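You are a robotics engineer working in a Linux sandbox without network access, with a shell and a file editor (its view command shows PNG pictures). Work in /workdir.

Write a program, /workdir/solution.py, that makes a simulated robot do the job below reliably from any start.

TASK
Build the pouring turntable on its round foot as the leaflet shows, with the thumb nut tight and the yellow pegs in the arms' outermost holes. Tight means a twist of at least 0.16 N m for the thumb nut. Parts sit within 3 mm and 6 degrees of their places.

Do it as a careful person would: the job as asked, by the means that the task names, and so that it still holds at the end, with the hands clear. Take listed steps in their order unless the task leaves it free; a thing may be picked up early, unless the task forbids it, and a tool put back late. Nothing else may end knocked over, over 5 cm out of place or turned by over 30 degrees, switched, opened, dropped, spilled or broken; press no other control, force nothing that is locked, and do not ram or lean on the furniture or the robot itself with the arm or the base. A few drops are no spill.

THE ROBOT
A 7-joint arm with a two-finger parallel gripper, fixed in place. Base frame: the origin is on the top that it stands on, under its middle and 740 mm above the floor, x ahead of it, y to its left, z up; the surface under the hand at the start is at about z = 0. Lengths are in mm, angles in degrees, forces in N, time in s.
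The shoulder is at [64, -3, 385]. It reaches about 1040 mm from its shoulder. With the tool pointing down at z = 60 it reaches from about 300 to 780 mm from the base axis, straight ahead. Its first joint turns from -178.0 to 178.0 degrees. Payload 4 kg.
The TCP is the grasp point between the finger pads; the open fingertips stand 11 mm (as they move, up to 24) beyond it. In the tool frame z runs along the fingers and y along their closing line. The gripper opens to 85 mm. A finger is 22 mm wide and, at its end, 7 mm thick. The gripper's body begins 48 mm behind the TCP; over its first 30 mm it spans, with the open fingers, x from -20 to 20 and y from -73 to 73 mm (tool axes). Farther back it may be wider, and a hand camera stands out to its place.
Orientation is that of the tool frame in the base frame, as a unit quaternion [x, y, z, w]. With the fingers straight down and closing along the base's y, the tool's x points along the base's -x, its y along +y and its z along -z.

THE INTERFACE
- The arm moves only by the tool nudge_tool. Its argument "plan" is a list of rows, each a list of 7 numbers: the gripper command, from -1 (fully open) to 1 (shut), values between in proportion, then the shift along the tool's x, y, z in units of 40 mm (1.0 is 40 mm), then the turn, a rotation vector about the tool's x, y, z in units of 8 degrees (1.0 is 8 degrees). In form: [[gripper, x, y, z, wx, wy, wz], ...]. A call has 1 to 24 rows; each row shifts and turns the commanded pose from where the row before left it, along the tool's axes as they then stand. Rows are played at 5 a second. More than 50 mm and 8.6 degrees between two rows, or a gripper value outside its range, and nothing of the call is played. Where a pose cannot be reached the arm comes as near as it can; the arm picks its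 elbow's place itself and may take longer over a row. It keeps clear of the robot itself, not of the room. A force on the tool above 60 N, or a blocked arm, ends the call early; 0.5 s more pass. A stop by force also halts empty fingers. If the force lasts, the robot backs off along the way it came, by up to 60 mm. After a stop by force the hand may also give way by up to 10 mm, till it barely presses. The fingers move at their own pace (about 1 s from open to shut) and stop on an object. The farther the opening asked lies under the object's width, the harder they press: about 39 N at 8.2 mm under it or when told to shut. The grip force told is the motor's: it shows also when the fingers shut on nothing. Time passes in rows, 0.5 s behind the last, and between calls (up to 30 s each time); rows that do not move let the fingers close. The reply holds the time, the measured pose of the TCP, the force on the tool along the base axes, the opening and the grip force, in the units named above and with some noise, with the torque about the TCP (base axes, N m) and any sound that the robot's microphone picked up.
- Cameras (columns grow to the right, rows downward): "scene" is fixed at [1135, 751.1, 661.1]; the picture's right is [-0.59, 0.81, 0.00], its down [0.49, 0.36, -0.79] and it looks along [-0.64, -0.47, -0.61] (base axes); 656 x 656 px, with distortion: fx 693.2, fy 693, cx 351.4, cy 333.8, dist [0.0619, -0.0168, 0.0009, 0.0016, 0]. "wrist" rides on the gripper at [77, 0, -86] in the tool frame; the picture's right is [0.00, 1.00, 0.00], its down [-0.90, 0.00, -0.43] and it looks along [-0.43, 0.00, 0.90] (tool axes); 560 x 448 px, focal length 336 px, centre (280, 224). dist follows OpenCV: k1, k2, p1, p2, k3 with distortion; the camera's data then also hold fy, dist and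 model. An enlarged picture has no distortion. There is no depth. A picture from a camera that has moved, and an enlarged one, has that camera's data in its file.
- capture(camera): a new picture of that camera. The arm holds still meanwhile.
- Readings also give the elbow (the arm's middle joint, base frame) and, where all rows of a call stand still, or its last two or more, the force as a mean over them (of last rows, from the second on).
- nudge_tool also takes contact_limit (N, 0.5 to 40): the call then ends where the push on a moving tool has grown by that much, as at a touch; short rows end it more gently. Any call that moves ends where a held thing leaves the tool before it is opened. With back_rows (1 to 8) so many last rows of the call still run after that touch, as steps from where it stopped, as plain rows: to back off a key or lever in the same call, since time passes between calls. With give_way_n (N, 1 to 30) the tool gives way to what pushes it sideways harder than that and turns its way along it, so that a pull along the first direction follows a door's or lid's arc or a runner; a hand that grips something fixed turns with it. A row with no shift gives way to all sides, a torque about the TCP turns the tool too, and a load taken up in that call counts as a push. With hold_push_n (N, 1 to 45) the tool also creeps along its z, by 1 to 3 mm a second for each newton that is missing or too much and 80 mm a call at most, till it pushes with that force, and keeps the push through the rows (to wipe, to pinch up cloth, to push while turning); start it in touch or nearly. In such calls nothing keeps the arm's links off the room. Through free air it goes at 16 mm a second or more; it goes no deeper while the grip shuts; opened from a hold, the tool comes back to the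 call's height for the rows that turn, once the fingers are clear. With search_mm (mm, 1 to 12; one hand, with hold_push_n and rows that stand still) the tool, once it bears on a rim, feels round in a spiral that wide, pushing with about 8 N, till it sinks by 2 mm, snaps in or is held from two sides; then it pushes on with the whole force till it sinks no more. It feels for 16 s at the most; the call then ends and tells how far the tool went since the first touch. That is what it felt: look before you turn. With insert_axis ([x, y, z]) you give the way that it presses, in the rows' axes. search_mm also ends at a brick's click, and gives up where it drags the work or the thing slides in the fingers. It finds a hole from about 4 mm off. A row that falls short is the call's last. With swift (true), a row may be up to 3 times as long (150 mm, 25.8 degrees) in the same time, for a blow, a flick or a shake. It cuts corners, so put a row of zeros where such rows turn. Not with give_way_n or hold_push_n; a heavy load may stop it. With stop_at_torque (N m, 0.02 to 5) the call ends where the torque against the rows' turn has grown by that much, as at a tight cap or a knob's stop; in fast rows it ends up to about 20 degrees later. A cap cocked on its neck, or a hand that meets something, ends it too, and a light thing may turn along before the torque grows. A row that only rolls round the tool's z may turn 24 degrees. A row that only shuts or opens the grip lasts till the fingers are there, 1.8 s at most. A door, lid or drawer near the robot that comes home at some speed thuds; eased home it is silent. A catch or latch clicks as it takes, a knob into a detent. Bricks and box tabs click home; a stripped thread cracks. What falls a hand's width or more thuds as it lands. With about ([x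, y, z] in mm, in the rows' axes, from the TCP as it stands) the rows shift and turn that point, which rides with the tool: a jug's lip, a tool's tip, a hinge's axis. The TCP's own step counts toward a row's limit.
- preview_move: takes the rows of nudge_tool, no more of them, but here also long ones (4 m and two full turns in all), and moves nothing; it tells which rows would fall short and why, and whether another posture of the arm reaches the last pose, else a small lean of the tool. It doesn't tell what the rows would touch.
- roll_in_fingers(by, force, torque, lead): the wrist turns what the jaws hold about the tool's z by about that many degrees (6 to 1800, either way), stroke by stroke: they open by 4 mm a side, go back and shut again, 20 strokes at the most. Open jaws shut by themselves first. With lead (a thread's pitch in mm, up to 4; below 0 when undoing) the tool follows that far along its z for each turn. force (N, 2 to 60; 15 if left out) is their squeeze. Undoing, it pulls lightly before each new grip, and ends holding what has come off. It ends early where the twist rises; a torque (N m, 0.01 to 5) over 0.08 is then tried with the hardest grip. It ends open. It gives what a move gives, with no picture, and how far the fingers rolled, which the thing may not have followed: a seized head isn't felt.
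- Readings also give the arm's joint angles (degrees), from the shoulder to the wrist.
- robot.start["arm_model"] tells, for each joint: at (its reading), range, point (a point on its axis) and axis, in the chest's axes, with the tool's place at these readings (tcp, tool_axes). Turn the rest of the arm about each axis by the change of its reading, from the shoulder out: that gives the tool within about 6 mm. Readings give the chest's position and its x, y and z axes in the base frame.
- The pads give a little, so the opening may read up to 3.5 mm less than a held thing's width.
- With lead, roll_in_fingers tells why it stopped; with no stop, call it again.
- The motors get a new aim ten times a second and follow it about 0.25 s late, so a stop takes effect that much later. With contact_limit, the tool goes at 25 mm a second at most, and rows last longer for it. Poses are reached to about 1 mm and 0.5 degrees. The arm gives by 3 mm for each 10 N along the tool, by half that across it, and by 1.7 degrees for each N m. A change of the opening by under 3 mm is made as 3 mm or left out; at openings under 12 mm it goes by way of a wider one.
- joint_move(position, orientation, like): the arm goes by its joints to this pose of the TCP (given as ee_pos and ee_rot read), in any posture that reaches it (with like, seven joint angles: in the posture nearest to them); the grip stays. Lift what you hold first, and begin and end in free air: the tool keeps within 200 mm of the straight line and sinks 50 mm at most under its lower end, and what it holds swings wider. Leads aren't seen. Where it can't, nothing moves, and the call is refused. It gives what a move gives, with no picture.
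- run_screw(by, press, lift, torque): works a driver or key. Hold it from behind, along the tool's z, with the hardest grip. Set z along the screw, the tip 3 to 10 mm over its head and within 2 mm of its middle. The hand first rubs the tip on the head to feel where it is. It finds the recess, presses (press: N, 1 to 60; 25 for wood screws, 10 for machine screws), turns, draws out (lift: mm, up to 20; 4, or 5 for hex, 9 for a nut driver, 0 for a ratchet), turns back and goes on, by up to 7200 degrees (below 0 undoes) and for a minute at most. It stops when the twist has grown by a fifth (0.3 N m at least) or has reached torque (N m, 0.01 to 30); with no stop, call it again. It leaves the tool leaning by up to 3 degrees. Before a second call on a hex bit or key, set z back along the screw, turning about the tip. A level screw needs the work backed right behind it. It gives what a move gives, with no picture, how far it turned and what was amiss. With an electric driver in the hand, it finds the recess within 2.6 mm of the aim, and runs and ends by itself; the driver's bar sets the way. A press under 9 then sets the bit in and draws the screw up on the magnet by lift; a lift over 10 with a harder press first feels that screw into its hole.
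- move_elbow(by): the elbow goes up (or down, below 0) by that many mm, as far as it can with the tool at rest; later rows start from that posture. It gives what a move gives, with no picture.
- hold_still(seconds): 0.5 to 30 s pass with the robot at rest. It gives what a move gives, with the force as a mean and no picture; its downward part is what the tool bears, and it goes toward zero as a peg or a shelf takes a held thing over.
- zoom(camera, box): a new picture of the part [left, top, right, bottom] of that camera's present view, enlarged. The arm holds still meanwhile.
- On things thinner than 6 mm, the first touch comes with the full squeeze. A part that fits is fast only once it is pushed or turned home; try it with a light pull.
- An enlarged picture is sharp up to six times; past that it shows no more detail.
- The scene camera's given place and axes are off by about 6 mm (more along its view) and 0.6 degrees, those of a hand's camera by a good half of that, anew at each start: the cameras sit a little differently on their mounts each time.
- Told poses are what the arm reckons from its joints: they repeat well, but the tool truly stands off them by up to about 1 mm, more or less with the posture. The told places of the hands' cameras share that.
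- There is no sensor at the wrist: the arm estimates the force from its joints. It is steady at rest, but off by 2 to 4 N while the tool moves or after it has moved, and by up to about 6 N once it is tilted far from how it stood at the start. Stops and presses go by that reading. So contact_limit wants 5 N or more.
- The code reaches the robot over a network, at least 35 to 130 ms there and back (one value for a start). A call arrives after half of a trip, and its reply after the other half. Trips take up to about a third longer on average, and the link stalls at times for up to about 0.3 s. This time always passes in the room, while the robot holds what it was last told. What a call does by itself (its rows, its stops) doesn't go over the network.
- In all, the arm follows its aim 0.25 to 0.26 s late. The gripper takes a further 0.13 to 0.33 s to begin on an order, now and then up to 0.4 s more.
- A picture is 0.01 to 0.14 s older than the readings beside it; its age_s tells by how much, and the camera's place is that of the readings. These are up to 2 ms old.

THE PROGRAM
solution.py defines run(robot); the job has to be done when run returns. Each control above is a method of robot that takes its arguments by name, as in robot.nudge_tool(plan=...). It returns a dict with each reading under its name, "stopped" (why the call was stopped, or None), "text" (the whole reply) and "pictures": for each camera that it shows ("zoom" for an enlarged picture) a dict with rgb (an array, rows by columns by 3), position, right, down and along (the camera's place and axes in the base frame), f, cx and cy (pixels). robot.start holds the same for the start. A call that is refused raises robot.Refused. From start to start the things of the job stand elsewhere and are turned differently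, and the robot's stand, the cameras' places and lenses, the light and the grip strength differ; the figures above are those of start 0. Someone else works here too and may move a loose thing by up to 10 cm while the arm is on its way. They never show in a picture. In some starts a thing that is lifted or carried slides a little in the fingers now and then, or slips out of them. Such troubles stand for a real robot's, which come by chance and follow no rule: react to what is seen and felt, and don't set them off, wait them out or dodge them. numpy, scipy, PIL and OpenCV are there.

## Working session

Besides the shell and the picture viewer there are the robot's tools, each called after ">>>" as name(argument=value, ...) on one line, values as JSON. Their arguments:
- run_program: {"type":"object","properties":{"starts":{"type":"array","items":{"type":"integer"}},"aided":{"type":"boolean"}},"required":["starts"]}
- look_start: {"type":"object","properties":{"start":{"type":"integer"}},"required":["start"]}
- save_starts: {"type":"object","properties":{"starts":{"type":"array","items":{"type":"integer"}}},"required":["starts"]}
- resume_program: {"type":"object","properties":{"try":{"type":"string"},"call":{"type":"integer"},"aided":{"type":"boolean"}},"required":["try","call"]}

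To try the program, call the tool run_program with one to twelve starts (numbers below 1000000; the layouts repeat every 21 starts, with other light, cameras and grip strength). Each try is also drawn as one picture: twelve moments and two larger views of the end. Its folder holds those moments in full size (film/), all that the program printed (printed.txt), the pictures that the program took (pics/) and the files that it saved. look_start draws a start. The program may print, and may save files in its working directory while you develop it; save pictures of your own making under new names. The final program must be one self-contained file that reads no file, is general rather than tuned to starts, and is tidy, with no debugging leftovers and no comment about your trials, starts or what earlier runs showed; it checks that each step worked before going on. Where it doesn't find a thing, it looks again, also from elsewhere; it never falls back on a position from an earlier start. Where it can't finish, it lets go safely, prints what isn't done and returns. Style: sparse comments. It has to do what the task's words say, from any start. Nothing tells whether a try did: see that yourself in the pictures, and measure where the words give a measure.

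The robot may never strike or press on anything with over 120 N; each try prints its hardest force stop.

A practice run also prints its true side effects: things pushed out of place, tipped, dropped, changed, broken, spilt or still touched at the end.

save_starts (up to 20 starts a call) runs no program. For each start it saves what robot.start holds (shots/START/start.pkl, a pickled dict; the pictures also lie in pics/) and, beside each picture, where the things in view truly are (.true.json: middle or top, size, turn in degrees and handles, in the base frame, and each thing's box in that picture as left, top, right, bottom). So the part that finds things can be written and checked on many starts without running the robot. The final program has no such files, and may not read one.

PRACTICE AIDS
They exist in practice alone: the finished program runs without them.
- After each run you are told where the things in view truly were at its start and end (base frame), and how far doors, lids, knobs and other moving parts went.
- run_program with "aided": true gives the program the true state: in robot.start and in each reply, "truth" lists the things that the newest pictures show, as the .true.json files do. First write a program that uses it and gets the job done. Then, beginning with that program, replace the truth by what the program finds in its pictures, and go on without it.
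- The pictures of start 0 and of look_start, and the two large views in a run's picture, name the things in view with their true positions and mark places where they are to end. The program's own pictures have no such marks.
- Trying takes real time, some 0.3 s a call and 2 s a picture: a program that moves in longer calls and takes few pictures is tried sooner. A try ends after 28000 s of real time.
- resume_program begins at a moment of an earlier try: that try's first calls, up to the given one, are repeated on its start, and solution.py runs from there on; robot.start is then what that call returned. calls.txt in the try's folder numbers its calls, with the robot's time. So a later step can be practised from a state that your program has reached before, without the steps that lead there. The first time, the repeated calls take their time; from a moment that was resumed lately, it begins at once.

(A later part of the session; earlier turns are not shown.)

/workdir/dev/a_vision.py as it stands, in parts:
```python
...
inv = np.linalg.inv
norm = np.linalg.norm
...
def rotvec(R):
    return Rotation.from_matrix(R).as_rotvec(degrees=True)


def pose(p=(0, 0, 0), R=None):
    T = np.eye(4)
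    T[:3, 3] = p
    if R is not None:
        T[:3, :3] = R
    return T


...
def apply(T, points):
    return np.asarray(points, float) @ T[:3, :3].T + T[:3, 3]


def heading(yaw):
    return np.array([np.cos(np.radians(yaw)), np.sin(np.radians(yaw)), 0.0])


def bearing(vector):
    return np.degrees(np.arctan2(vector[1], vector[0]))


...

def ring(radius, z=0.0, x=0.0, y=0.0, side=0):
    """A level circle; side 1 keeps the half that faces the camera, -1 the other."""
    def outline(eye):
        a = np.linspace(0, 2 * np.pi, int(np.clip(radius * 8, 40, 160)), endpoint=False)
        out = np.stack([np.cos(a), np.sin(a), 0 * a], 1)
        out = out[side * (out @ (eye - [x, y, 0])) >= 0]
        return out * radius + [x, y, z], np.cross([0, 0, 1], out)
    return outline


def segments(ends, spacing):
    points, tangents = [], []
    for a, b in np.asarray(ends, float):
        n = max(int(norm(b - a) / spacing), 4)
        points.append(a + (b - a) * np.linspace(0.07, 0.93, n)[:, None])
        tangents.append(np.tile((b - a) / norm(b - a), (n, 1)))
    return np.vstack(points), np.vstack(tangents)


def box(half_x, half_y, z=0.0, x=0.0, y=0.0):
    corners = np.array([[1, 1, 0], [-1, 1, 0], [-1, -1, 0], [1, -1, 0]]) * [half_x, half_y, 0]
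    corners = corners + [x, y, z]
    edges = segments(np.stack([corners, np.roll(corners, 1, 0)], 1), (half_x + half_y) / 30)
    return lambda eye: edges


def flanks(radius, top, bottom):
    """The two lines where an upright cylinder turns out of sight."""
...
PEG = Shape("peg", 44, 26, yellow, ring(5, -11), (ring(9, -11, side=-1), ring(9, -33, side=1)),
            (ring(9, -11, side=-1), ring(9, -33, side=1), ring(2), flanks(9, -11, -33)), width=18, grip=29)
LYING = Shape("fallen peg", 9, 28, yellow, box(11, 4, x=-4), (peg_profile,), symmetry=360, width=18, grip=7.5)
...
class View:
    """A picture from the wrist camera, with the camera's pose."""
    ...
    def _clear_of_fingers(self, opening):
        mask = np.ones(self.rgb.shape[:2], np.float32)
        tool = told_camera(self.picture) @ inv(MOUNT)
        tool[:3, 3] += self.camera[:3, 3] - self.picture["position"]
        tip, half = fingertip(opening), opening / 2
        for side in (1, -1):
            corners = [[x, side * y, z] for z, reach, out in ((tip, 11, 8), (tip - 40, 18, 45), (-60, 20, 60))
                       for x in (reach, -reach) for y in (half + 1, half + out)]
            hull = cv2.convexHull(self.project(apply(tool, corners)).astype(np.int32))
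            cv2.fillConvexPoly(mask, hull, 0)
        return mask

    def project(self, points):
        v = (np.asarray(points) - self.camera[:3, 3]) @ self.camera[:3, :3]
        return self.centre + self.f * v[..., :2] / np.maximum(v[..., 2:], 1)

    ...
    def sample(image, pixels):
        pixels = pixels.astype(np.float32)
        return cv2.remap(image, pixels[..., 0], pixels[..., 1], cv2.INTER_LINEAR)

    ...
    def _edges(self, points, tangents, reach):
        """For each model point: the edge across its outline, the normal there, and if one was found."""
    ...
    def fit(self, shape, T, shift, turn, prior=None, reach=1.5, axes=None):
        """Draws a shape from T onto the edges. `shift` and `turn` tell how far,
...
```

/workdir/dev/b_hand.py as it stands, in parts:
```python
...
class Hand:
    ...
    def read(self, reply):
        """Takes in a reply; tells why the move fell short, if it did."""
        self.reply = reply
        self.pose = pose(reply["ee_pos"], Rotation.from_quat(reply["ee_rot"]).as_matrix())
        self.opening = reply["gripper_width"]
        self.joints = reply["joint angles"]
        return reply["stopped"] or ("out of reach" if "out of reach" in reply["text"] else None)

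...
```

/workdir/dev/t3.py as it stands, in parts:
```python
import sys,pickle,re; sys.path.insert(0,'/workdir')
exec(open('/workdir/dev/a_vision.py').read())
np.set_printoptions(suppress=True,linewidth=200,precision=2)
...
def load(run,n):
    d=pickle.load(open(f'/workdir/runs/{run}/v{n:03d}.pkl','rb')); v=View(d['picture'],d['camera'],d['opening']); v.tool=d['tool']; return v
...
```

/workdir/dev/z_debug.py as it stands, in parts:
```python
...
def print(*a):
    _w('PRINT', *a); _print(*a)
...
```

```bash
cd /workdir; for r in runs/012_start* runs/013_start*; do echo == $r; grep -E '^\* held' $r/log.txt | grep -v 'held peg' | sed 's/expected \[[^]]*\]//' | cut -c1-110; done
```

```text
== runs/012_start0
* held brass spacer  moved [-0.33 -0.    0.86] [-0.01  0.02  0.  ] 0.96
* held thrust bearing  moved [-0.18 -0.    0.97] [-0.04  0.01 -0.  ] 0.97
* held hub  moved [-1.56 -0.01  2.29] [ 0.01  0.04 -0.16] 0.79
* held drip guard  moved [-0.3  -0.    0.89] [0.   0.03 0.16] 0.58
== runs/012_start15
* held brass spacer  moved [-0.12  0.18  1.43] [0.01 0.01 0.  ] 0.94
* held thrust bearing  moved [ 0.24  0.18 -0.23] [-0.02 -0.01  0.  ] 0.96
* held hub  moved [-0.45  0.13  1.1 ] [-0.02 -0.02  0.05] 0.81
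* held drip guard  moved [-0.2   0.14 -0.21] [-0.01  0.01 -0.11] 0.6
* held short arm  moved [ 0.56 -0.34  0.51] [0.36 5.21 0.09] 0.44
* held long arm  moved [-0.01  0.73  0.36] [ 0.   -0.   -0.07] 0.87
== runs/012_start4
* held brass spacer  moved [ 0.72  0.13 -0.63] [-0.04 -0.01 -0.  ] 0.95
* held thrust bearing  moved [ 0.21  0.21 -0.22] [ 0.01 -0.01  0.  ] 0.99
* held hub  moved [-0.89  0.14  1.15] [-0.01 -0.06  0.52] 0.81
* held drip guard  moved [-0.87  0.16  1.77] [ 0.   -0.01 -0.14] 0.54
* held short arm  moved [0.01 0.2  0.46] [ 0.01 -0.01 -0.14] 0.94
* held long arm  moved [ 0.06  0.5  -0.49] [ 0.01 -0.   -0.49] 0.88
* held steel washer  moved [-0.17  0.2  -0.22] [-0.01 -0.01  0.  ] 0.96
* held thumb nut  moved [0.11 0.21 0.02] [-0.02 -0.02 -0.  ] 0.93
== runs/012_start9
* held brass spacer  moved [0.53 0.12 0.04] [0.   0.02 0.  ] 0.96
* held thrust bearing  moved [-0.02  0.08  0.01] [-0.03  0.01  0.  ] 0.96
* held hub  moved [-1.01  0.17  1.29] [ 0.01 -0.05 -0.65] 0.73
* held drip guard  moved [1.1  0.06 0.99] [ 0.   -0.05 -1.29] 0.45
* held short arm  moved [ 0.61 -0.36 -0.84] [ 0.01 -0.01 -1.46] 0.7
* held long arm  moved [0.49 0.11 0.05] [ 0.01 -0.   -0.32] 0.89
* held steel washer  moved [-0.06  0.1   0.33] [0.01 0.01 0.  ] 0.94
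* held thumb nut  moved [-0.26  0.12  0.47] [0.01 0.   0.  ] 0.88
== runs/013_start0
* held brass spacer  moved [ 0.12  0.01 -0.49] [-0.  0.  0.] 0.95
* held thrust bearing  moved [ 0.09 -0.01 -0.31] [-0.  0. -0.] 0.94
* held hub  moved [-0.04 -0.03 -0.02] [-0.   -0.   -0.34] 0.99
* held drip guard  moved [ 0.41  0.02 -0.87] [0.   0.   0.05] 0.98
* held short arm  moved [0.19 0.33 0.36] [-4.24 -0.69 -0.14] 0.85
* held long arm  moved [0.65 0.27 0.13] [-2.03 -1.29  0.05] 0.98
* held long arm  moved [-0.24  0.02  6.52] [ 0.28 -2.81 -0.43] 0.94
* held steel washer  moved [ 0.01  0.01 -0.19] [-0.  0. -0.] 0.92
* held thumb nut  moved [ 0.17  0.04 -0.1 ] [-0.  0. -0.] 0.86
== runs/013_start1
* held brass spacer  moved [ 0.35 -0.14 -1.12] [-0.  0. -0.] 0.96
* held thrust bearing  moved [ 0.26 -0.11 -1.07] [-0.  0.  0.] 0.94
* held hub  moved [-0.2  -0.05 -0.38] [ 0.   -0.   -0.74] 1.0
* held drip guard  moved [ 0.96 -0.12 -1.39] [0.   0.   0.03] 1.0
* held short arm  moved [ 0.55 -0.06 -0.84] [-0.26 -0.44 -0.04] 0.81
* held long arm  moved [ 0.48  0.21 -1.7 ] [-0.03 -0.67  0.09] 0.94
* held steel washer  moved [ 0.28 -0.11 -1.04] [-0. -0. -0.] 0.92
* held thumb nut  moved [ 0.12 -0.09 -0.55] [0. 0. 0.] 0.92
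== runs/013_start15
* held brass spacer  moved [ 0.49  0.15 -1.07] [-0. -0.  0.] 0.94
* held thrust bearing  moved [ 0.37  0.18 -1.26] [ 0. -0. -0.] 0.9
* held hub  moved [ 0.11  0.13 -0.48] [-0.   -0.    0.41] 0.94
* held drip guard  moved [ 1.43  0.12 -1.47] [ 0.   -0.   -0.22] 0.97
* held short arm  moved [ 0.94  0.54 -2.05] [-0.84 -0.51  0.25] 0.94
* held short arm  moved [-0.47  0.37  1.89] [-0.68 -0.54  0.3 ] 0.84
* held long arm  moved [ 0.5   0.53 -1.15] [-0.74 -0.24 -0.01] 0.98
* held steel washer  moved [ 0.46  0.17 -1.06] [-0. -0. -0.] 0.92
* held thumb nut  moved [ 0.44  0.21 -0.46] [ 0. -0.  0.] 0.89
== runs/013_start2
* held brass spacer  moved [ 0.2  -0.05 -0.7 ] [ 0. -0. -0.] 0.96
* held thrust bearing  moved [ 0.18 -0.05 -0.4 ] [ 0. -0. -0.] 0.96
* held hub  moved [-0.72 -0.14  0.06] [ 0.   -0.    0.62] 0.97
* held drip guard  moved [ 0.92 -0.09 -1.16] [ 0.   -0.   -0.06] 1.0
* held short arm  moved [ 0.5   0.18 -0.15] [ 0.02 -1.13  0.05] 0.82
* held long arm  moved [0.21 0.36 0.01] [-0.24 -1.09 -0.14] 0.93
== runs/013_start3
* held brass spacer  moved [0.13 0.01 0.01] [-0.  0.  0.] 0.98
* held thrust bearing  moved [-0.15 -0.03 -0.07] [-0.  0.  0.] 0.93
* held hub  moved [-0.44 -0.01 -0.11] [-0.   -0.   -0.39] 0.97
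* held drip guard  moved [ 0.44 -0.01 -1.01] [ 0.    0.   -0.06] 0.99
* held short arm  moved [0.26 0.34 0.13] [-0.24 -0.48 -0.28] 0.85
* held long arm  moved [ 0.26  0.46 -0.13] [-0.4  -0.15 -0.21] 0.99
== runs/013_start5
* held brass spacer  moved [ 0.19 -0.02  1.76] [-0.  0. -0.] 0.98
* held thrust bearing  moved [-0.17 -0.02  0.22] [-0.  0.  0.] 0.95
* held hub  moved [-0.51  0.02  0.72] [ 0.   -0.   -0.45] 0.99
* held drip guard  moved [-0.24 -0.06  0.09] [ 0.    0.   -0.18] 1.0
* held short arm  moved [ 0.27  0.37 -0.35] [ 0.02 -0.81 -0.19] 0.75
* held long arm  moved [-0.71  0.24  0.08] [-0.07 -0.77 -0.21] 0.86
== runs/013_start6
* held brass spacer  moved [ 0.91  0.06 -1.59] [ 0. -0.  0.] 0.97
* held thrust bearing  moved [ 0.73  0.09 -1.51] [ 0. -0.  0.] 0.94
* held hub  moved [ 0.32  0.1  -0.77] [ 0.   -0.   -0.24] 0.99
* held drip guard  moved [0.27 0.08 0.41] [ 0.   -0.    0.09] 0.99
* held short arm  moved [ 0.53  0.67 -0.98] [ 0.37 -0.5   0.05] 0.88
* held long arm  moved [ 0.86  0.56 -1.1 ] [ 0.1  -0.43  0.19] 0.95
* held steel washer  moved [ 0.75  0.08 -1.6 ] [-0. -0. -0.] 0.94
* held thumb nut  moved [ 0.58  0.11 -0.84] [ 0. -0.  0.] 0.95
== runs/013_start7
* held brass spacer  moved [-0.28 -0.04  2.61] [ 0. -0.  0.] 0.97
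* held thrust bearing  moved [-0.08 -0.02  0.14] [-0.  0.  0.] 0.94
* held hub  moved [-0.35  0.   -0.12] [ 0.   -0.   -0.95] 1.0
* held drip guard  moved [ 0.51 -0.03  6.23] [0.  0.  0.1] 0.97
* held short arm  moved [ 0.52  0.34 -0.88] [-0.28 -0.7  -0.  ] 0.68
* held long arm  moved [-0.04  0.23 -0.82] [ 0.28 -0.32 -0.09] 0.95
* held steel washer  moved [-0.44 -0.02  1.1 ] [-0.  0.  0.] 0.94
* held thumb nut  moved [-0.31 -0.07 -0.03] [-0.  0.  0.] 0.93
```

```bash
cd /workdir; cat > dev/t7.py <<'E'
exec(open('/workdir/dev/t3.py').read().split("if __name__")[0])
from PIL import Image
def heldviews(run,name='peg'):
    out=[];last=None
    for l in open(f'/workdir/runs/{run}/log.txt'):
        m=re.match(r'\s+fit v(\d+) ',l)
        if m: last=int(m[1])
        m=re.match(r'\* held '+name+r' expected \[(.*?)\] moved',l)
        if m: out.append((last,np.array([float(x) for x in m[1].split()])))
    return out
def draw(v,shape,T,scale=2):
    im=cv2.resize(np.clip(v.picture['rgb']*1.5,0,255).astype(np.uint8),None,fx=scale,fy=scale,interpolation=cv2.INTER_CUBIC); eye=apply(inv(T),v.camera[:3,3])
    for o in shape.edges or shape.outlines:
        for u in v.project(apply(T,o(eye)[0])):
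            cv2.circle(im,(int(round((u[0]+.5)*scale-.5)),int(round((u[1]+.5)*scale-.5))),1,(255,0,255),-1)
    return im
if __name__=='__main__':
    ims=[]
    for run,k in (('013_start1',0),('013_start6',0),('013_start0',0),('013_start15',1),('013_start7',0)):
        n,e=heldviews(run)[k]; v=load(run,n)
        T=v.tool@pose(e,np.diag([1.,-1,-1]))
        ims.append(draw(v,PEG,T,3)[360:1080,630:1050])
    Image.fromarray(np.hstack(ims)).save('/tmp/m.png')
E
python3 dev/t7.py
```

```text
(no output)
```

View /tmp/m.png

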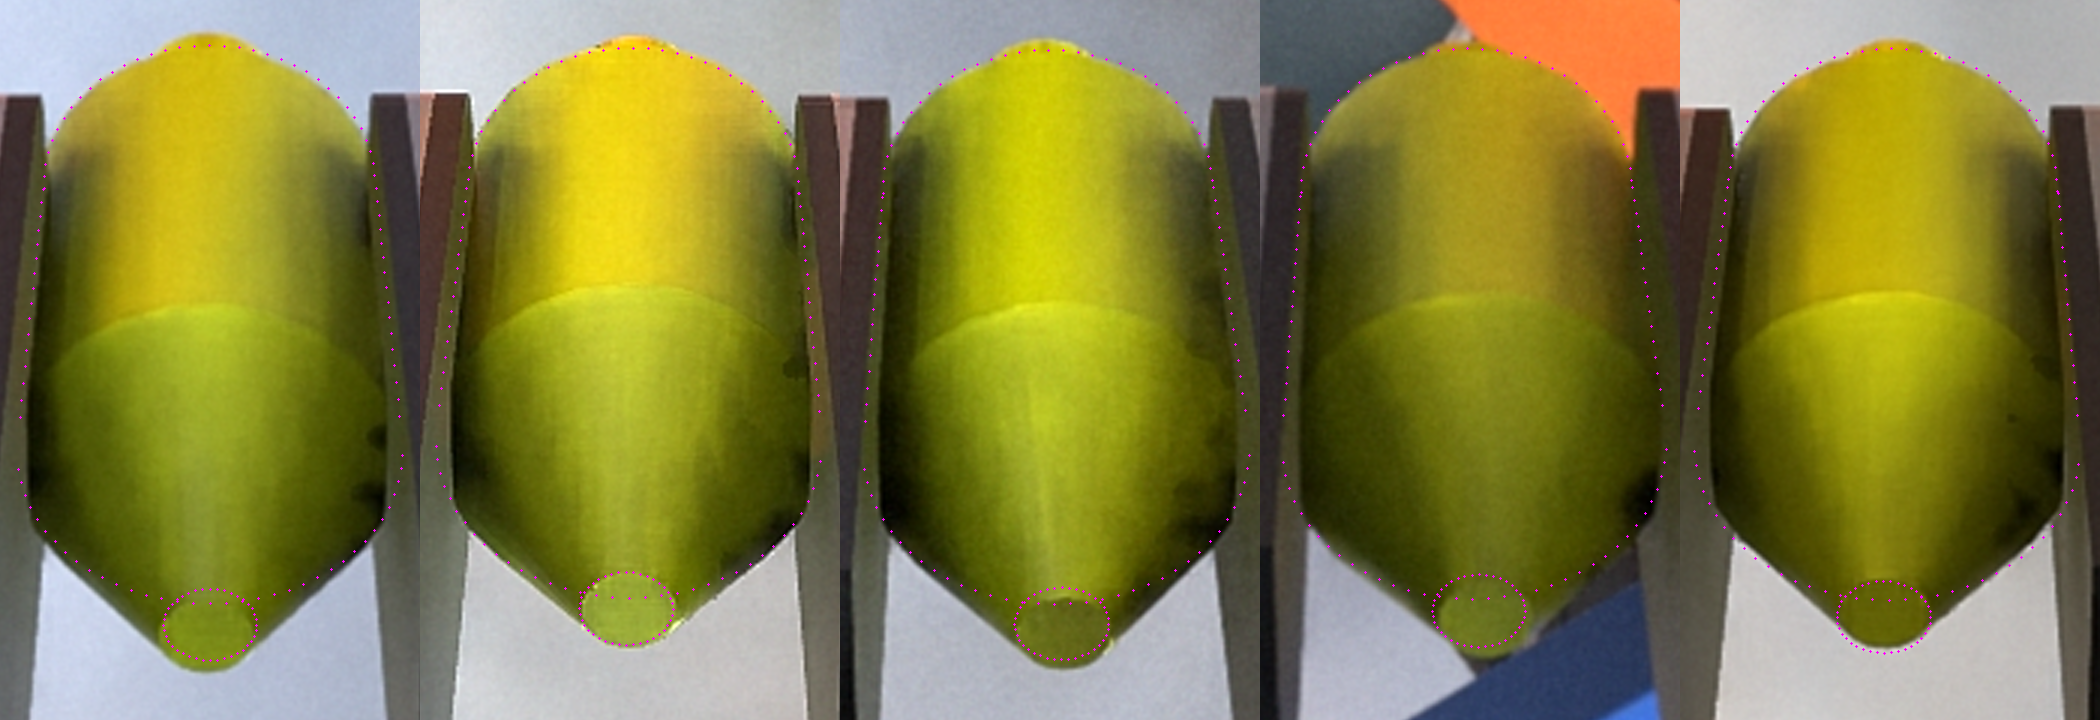

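```bash
cd /workdir; rm -rf dev_bak2; cp -r dev dev_bak2; python3 - <<'E'
import re
p='/workdir/dev/a_vision.py'; s=open(p).read()
s=s.replace('''def ring(radius, z=0.0, x=0.0, y=0.0, side=0):
    """A level circle; side 1 keeps the half that faces the camera, -1 the other."""
    def outline(eye):
        a = np.linspace(0, 2 * np.pi, int(np.clip(radius * 8, 40, 160)), endpoint=False)
        out = np.stack([np.cos(a), np.sin(a), 0 * a], 1)
        out = out[side * (out @ (eye - [x, y, 0])) >= 0]
        return out * radius + [x, y, z], np.cross([0, 0, 1], out)
    return outline
''','''def ring(radius, z=0.0, x=0.0, y=0.0, side=0):
    """A level circle; side 1 keeps the half that faces the camera, -1 the other."""
    def outline(eye):
        a = np.linspace(0, 2 * np.pi, int(np.clip(radius * 8, 40, 160)), endpoint=False)
        out = np.stack([np.cos(a), np.sin(a), 0 * a], 1)
        out = out[side * (out @ (eye - [x, y, 0])) >= 0]
        return out * radius + [x, y, z], np.cross([0, 0, 1], out)
    return outline


def cone(tip, base, height):
    """What shows of a cone's base circle, with the lines where its side turns out of sight."""
    slope = (base - tip) / height
    points, tangents = ring(base, -height)(np.zeros(3))

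    def outline(eye):
        limit = (tip - slope * eye[2]) / max(norm(eye[:2]), 1e-6)
        if limit < -0.99:
            return points, tangents
        shows = points @ heading(bearing(eye)) > limit * base
        sides = [heading(bearing(eye) + s * np.degrees(np.arccos(min(limit, 1)))) for s in (1, -1)]
        lines = segments([[tip * s, base * s - [0, 0, height]] for s in sides], 0.8)
        return np.vstack([points[shows], lines[0]]), np.vstack([tangents[shows], lines[1]])
    return outline
''')
s=s.replace('''(ring(9, -11, side=-1), ring(9, -33, side=1), ring(2), flanks(9, -11, -33)), width=18, grip=29)''','''(cone(2, 9, 11), ring(9, -33, side=1), ring(2), flanks(9, -11, -33)), width=18, grip=29)''')
s=s.replace("for y in (half + 1, half + out)]","for y in (half - 1, half + out)]")
open(p,'w').write(s)
E
cat > dev/t8.py <<'E'
exec(open('/workdir/dev/t7.py').read().split("if __name__")[0])
ims=[]
for run in ('013_start0','013_start15','013_start7','013_start1','013_start6','012_start4','012_start9'):
    for n,e in heldviews(run):
        v=load(run,n); ax=v.tool[:3,:3]
        T=v.tool@pose(e,np.diag([1.,-1,-1])); row=[]
        for sh,tu in (((.5,1,3),(0,0,0)),((4,1.5,4),(0,0,0)),((4,1.5,4),(2,6,0))):
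            m=v.fit(PEG,T,sh,tu,axes=ax); h=inv(v.tool)@m.pose
            row+= [h[:3,3]-e, rotvec(h[:3,:3]@np.diag([1.,-1,-1]))[:2], round(m.score,2),'|']
            if sh[0]<1 and len(ims)<5 and n%3==0: ims.append(draw(v,PEG,m.pose,3)[360:1080,630:1050])
        print(run[4:],n,*row,np.array(m.shares))
Image.fromarray(np.hstack(ims)).save('/tmp/m.png')
E
python3 dev/t8.py
```

```text
Traceback (most recent call last):
  File "/workdir/dev/t8.py", line 1, in <module>
    exec(open('/workdir/dev/t7.py').read().split("if __name__")[0])
    ~~~~^^^^^^^^^^^^^^^^^^^^^^^^^^^^^^^^^^^^^^^^^^^^^^^^^^^^^^^^^^^
  File "<string>", line 1
    exec(open('/workdir/dev/t3.py').read().split("
                                                 ^
SyntaxError: unterminated string literal (detected at line 1)
```

View /tmp/m.png

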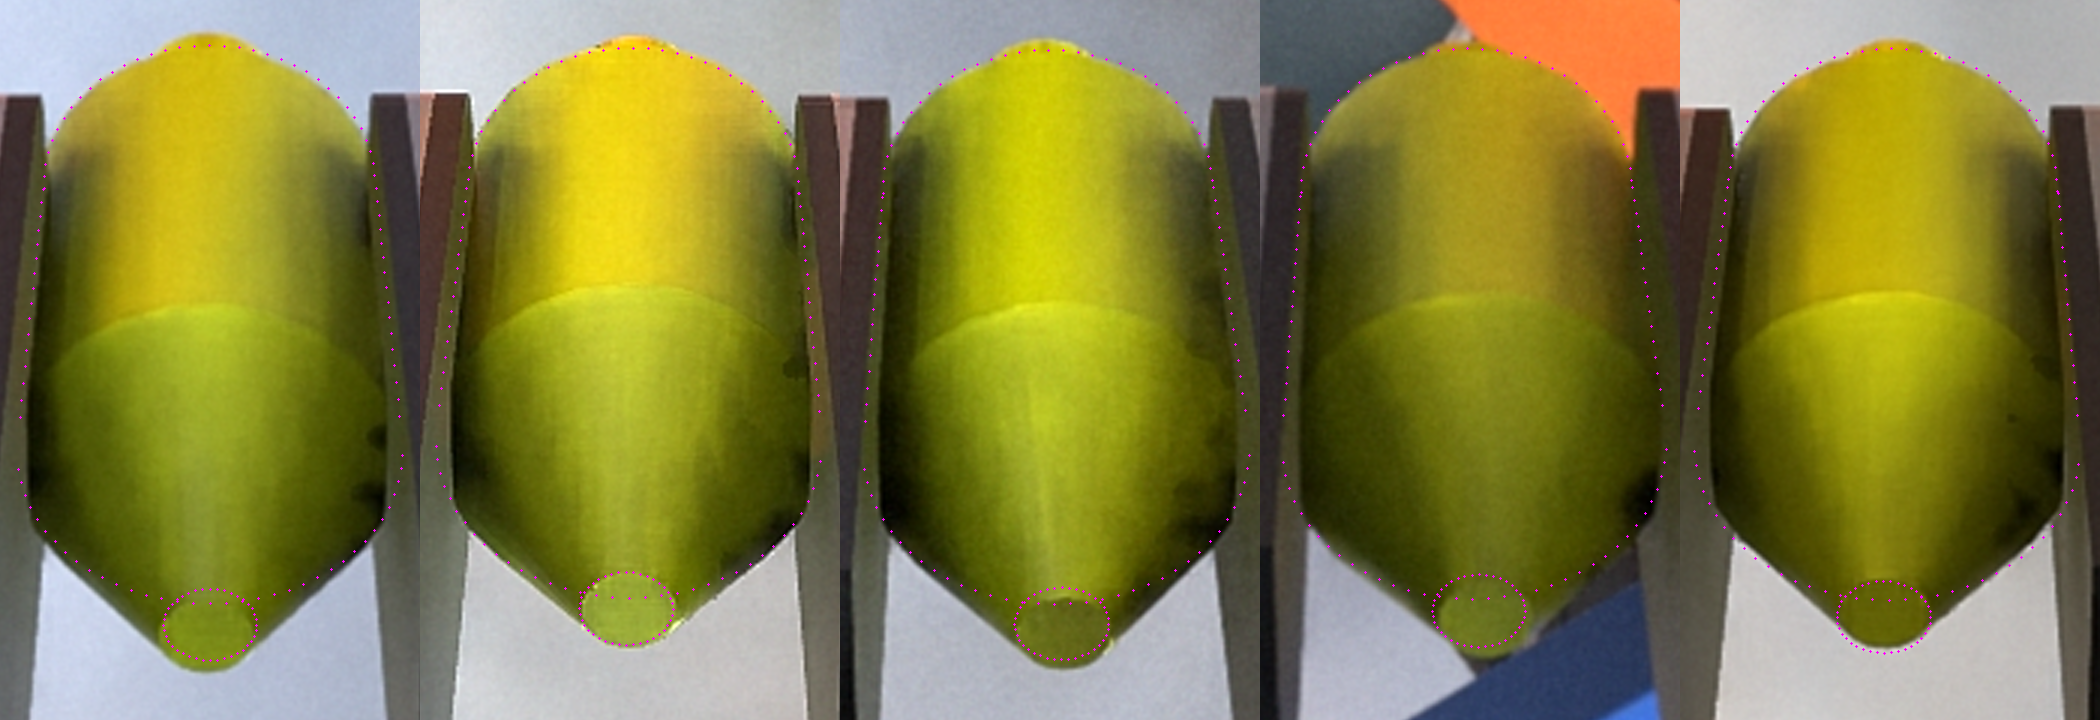

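```bash
cd /workdir; cat > dev/lib.py <<'E'
import sys,pickle,re,glob,json
from dataclasses import replace
from PIL import Image
exec(''.join(open(f'/workdir/dev/{f}.py').read() for f in ('a_vision','b_hand','c_job')))
note=print
np.set_printoptions(suppress=True,linewidth=220,precision=2)
def load(run,n):
    d=pickle.load(open(f'/workdir/runs/{run}/v{n:03d}.pkl','rb')); v=View(d['picture'],d['camera'],d['opening']); v.tool=d['tool']; v.told=d.get('told'); v.n=n; return v
def scanr(v,T,mk,vals):
    eye=apply(inv(T),v.camera[:3,3]); res=[]
    for a in vals:
        p,t=mk(a)(eye); e,n,vis,f=v._edges(apply(T,p),t@T[:3,:3].T,3)
        miss=abs(((v.project(apply(T,p))-e)*n).sum(1))
        res.append((f&(miss<0.8)).sum()/max(vis.sum(),15))
    res=np.array(res)
    return [(round(float(vals[i]),2),round(float(res[i]),2)) for i in range(1,len(vals)-1) if res[i]>=res[i-1] and res[i]>res[i+1] and res[i]>.3]
def heldviews(run,name='peg'):
    out=[];last=None
    for l in open(f'/workdir/runs/{run}/log.txt'):
        m=re.match(r'\s+fit v(\d+) ',l)
        if m: last=int(m[1])
        m=re.match(r'\* held '+name+r' expected \[(.*?)\] moved',l)
        if m: out.append((last,np.array([float(x) for x in m[1].split()])))
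    return out
def draw(v,shape,T,scale=2,gain=1.5):
    im=cv2.resize(np.clip(v.picture['rgb']*gain,0,255).astype(np.uint8),None,fx=scale,fy=scale,interpolation=cv2.INTER_CUBIC); eye=apply(inv(T),v.camera[:3,3])
    for o in shape.edges or shape.outlines:
        for u in v.project(apply(T,o(eye)[0])):
            ok=v.sample(v.clear,u[None,None])[0,0]>.5
            cv2.circle(im,(int(round((u[0]+.5)*scale-.5)),int(round((u[1]+.5)*scale-.5))),2,(255,0,255) if ok else (0,255,255),-1)
    return im
E
sed -i "1s|.*|exec(open('/workdir/dev/lib.py').read())|" dev/t8.py; python3 dev/t8.py
```

```text
start0 65 [ 0.06  0.07 -0.59] [0. 0.] 0.92 | [ 0.1   0.07 -0.64] [0. 0.] 0.92 | [ 0.06  0.06 -0.63] [-0.42  0.2 ] 0.74 | [0.87 0.84 0.95 0.31]
start0 70 [ 0.58 -0.08 -0.89] [0. 0.] 0.96 | [ 0.81 -0.07 -1.16] [0. 0.] 0.96 | [ 0.11 -0.06 -0.41] [0.1  0.66] 0.97 | [0.91 0.96 1.   1.  ]
start0 75 [ 0.14 -0.02 -0.47] [-0.  0.] 0.92 | [ 0.16 -0.02 -0.5 ] [-0.  0.] 0.92 | [ 0.25 -0.04 -0.62] [-0.45  0.09] 0.74 | [0.87 0.88 0.97 0.25]
start0 80 [ 0.5   0.07 -0.54] [0. 0.] 0.84 | [ 0.72  0.06 -0.79] [0. 0.] 0.91 | [ 0.53  0.05 -0.65] [-0.45  0.6 ] 0.82 | [0.87 0.85 1.   0.56]
start15 73 [ 0.55  0.22 -0.53] [0. 0.] 0.79 | [ 0.7   0.22 -0.71] [0. 0.] 0.8 | [ 0.69  0.23 -0.72] [-0.07  0.12] 0.7 | [0.91 0.76 0.75 0.38]
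start15 78 [ 0.32  0.28 -0.78] [0. 0.] 0.69 | [ 0.75  0.29 -1.3 ] [0. 0.] 0.72 | [ 0.09  0.3  -0.51] [0.62 0.2 ] 0.93 | [0.9  0.89 0.95 1.  ]
start15 83 [ 0.16  0.24 -0.57] [0. 0.] 0.71 | [ 0.21  0.24 -0.63] [0. 0.] 0.77 | [ 0.27  0.23 -0.71] [-0.25  0.19] 0.71 | [0.86 0.82 0.93 0.25]
start15 88 [-0.26  0.22  0.34] [-0. -0.] 0.74 | [-0.35  0.23  0.45] [-0. -0.] 0.69 | [-0.39  0.2   0.47] [-0.88  0.67] 0.78 | [0.84 0.68 0.9  0.69]
start7 64 [-0.89 -0.01  1.26] [-0. -0.] 0.93 | [-1.18 -0.02  1.6 ] [-0.  0.] 0.91 | [-1.31 -0.02  1.73] [-0.02  0.14] 0.91 | [0.96 0.79 0.9  1.  ]
start7 69 [-0.43 -0.08  0.95] [-0. -0.] 0.77 | [-0.54 -0.06  1.09] [-0.  0.] 0.77 | [-0.88 -0.08  1.45] [-0.57  0.57] 0.95 | [1.   0.82 0.97 1.  ]
start7 74 [-0.48  0.02  1.21] [-0.  0.] 0.98 | [-0.61  0.01  1.36] [-0.  0.] 0.98 | [-0.92 -0.01  1.68] [-0.29  0.53] 0.98 | [0.96 0.96 0.97 1.  ]
start7 79 [-1.01 -0.06  1.3 ] [ 0. -0.] 0.81 | [-1.4  -0.07  1.73] [ 0. -0.] 0.67 | [-1.34 -0.06  1.67] [ 0.07 -0.06] 0.69 | [0.95 0.86 0.9  0.08]
start1 60 [ 0.21 -0.16 -0.84] [-0.  0.] 0.9 | [ 0.26 -0.16 -0.91] [-0.  0.] 0.91 | [ 0.11 -0.19 -0.76] [-0.15  0.15] 0.93 | [1.   0.86 0.93  nan]
start1 65 [ 0.37 -0.16 -0.72] [-0.  0.] 0.95 | [ 0.46 -0.17 -0.82] [-0.  0.] 0.95 | [ 0.39 -0.19 -0.74] [-0.17  0.03] 0.96 | [1.   0.93 0.95  nan]
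start1 70 [ 0.46 -0.08 -0.69] [0. 0.] 0.93 | [ 0.56 -0.08 -0.8 ] [0. 0.] 0.93 | [ 0.39 -0.06 -0.65] [0.14 0.16] 0.95 | [1.   0.89 0.95  nan]
start1 75 [ 0.13 -0.18 -0.89] [-0.  0.] 0.91 | [ 0.17 -0.18 -0.93] [-0.  0.] 0.91 | [ 0.13 -0.21 -0.89] [-0.23 -0.01] 0.89 | [1.   0.81 0.88  nan]
start1 92 [ 0.59 -0.11 -0.99] [0. 0.] 0.95 | [ 0.78 -0.1  -1.2 ] [ 0. -0.] 0.94 | [ 0.74 -0.08 -1.16] [0.16 0.02] 0.94 | [1.   0.88 0.95  nan]
start6 68 [ 0.41  0.1  -0.54] [ 0. -0.] 0.91 | [ 0.49  0.1  -0.64] [ 0. -0.] 0.92 | [ 0.68  0.13 -0.84] [ 0.16 -0.2 ] 0.92 | [1.   0.8  0.97  nan]
start6 73 [ 0.17  0.07 -0.27] [ 0. -0.] 0.95 | [ 0.2   0.07 -0.3 ] [ 0. -0.] 0.95 | [ 0.7   0.08 -0.81] [ 0.03 -0.48] 0.95 | [1.   0.87 0.97  nan]
start6 78 [ 0.49  0.15 -0.33] [0. 0.] 0.92 | [ 0.73  0.16 -0.6 ] [ 0. -0.] 0.92 | [ 0.82  0.19 -0.68] [ 0.29 -0.17] 0.93 | [1.  0.8 1.  nan]
start6 83 [ 0.32  0.13 -0.15] [-0. -0.] 0.82 | [ 0.61  0.13 -0.48] [-0. -0.] 0.77 | [ 0.89  0.14 -0.73] [ 0.16 -1.21] 0.94 | [0.98 0.9  0.95  nan]
start6 104 [ 0.49  0.03 -0.67] [-0. -0.] 0.95 | [ 0.61  0.03 -0.82] [ 0. -0.] 0.94 | [ 0.87  0.02 -1.09] [ 0.   -0.29] 0.93 | [1.   0.87 0.93  nan]
start6 116 [ 0.57  0.02 -0.82] [-0.  0.] 0.92 | [ 0.67  0.02 -0.94] [-0. -0.] 0.93 | [ 0.74 -0.   -1.01] [-0.13 -0.1 ] 0.91 | [0.98 0.76 1.    nan]
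start6 129 [ 0.67  0.07 -0.61] [-0.  0.] 0.98 | [ 0.79  0.07 -0.76] [-0. -0.] 0.98 | [ 0.93  0.06 -0.91] [-0.05 -0.16] 0.98 | [1.   0.93 1.    nan]
start4 47 [-0.05  0.21 -0.06] [ 0. -0.] 0.94 | [-0.09  0.21 -0.01] [ 0. -0.] 0.94 | [ 0.15  0.2  -0.23] [-0.33 -0.38] 0.71 | [0.9  0.92 0.97 0.06]
start4 52 [0.12 0.16 0.15] [ 0. -0.] 0.95 | [ 0.32  0.17 -0.08] [ 0. -0.] 0.96 | [ 0.8   0.16 -0.54] [-1.15 -0.4 ] 0.82 | [0.86 0.65 1.   0.75]
start4 57 [0.25 0.09 0.02] [-0.  0.] 0.95 | [ 0.32  0.09 -0.05] [-0.  0.] 0.95 | [0.25 0.08 0.01] [-0.63  0.12] 0.8 | [0.92 0.88 0.97 0.44]
start4 62 [ 0.55  0.18 -0.06] [-0.  0.] 0.95 | [ 0.76  0.18 -0.26] [-0.  0.] 0.96 | [ 0.87  0.17 -0.37] [-0.16 -0.02] 0.93 | [0.92 0.83 0.95 1.  ]
start9 44 [-0.16  0.16  0.41] [-0. -0.] 0.93 | [-0.2   0.16  0.45] [-0. -0.] 0.94 | [-0.16  0.16  0.43] [ 0.09 -0.23] 0.92 | [1.   0.83 0.93  nan]
start9 49 [-0.23  0.07  0.26] [0. 0.] 0.91 | [-0.28  0.06  0.31] [0. 0.] 0.92 | [-0.53  0.07  0.55] [0.02 0.29] 0.91 | [0.94 0.86 0.93  nan]
start9 54 [-0.19  0.19  0.33] [ 0. -0.] 0.96 | [-0.24  0.19  0.39] [0. 0.] 0.96 | [-0.31  0.2   0.46] [0.13 0.01] 0.96 | [1.   0.9  0.97  nan]
start9 63 [0.11 0.12 0.33] [0. 0.] 0.93 | [0.13 0.12 0.31] [0. 0.] 0.93 | [-0.05  0.13  0.49] [0.04 0.2 ] 0.93 | [1.   0.86 0.93  nan]
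```

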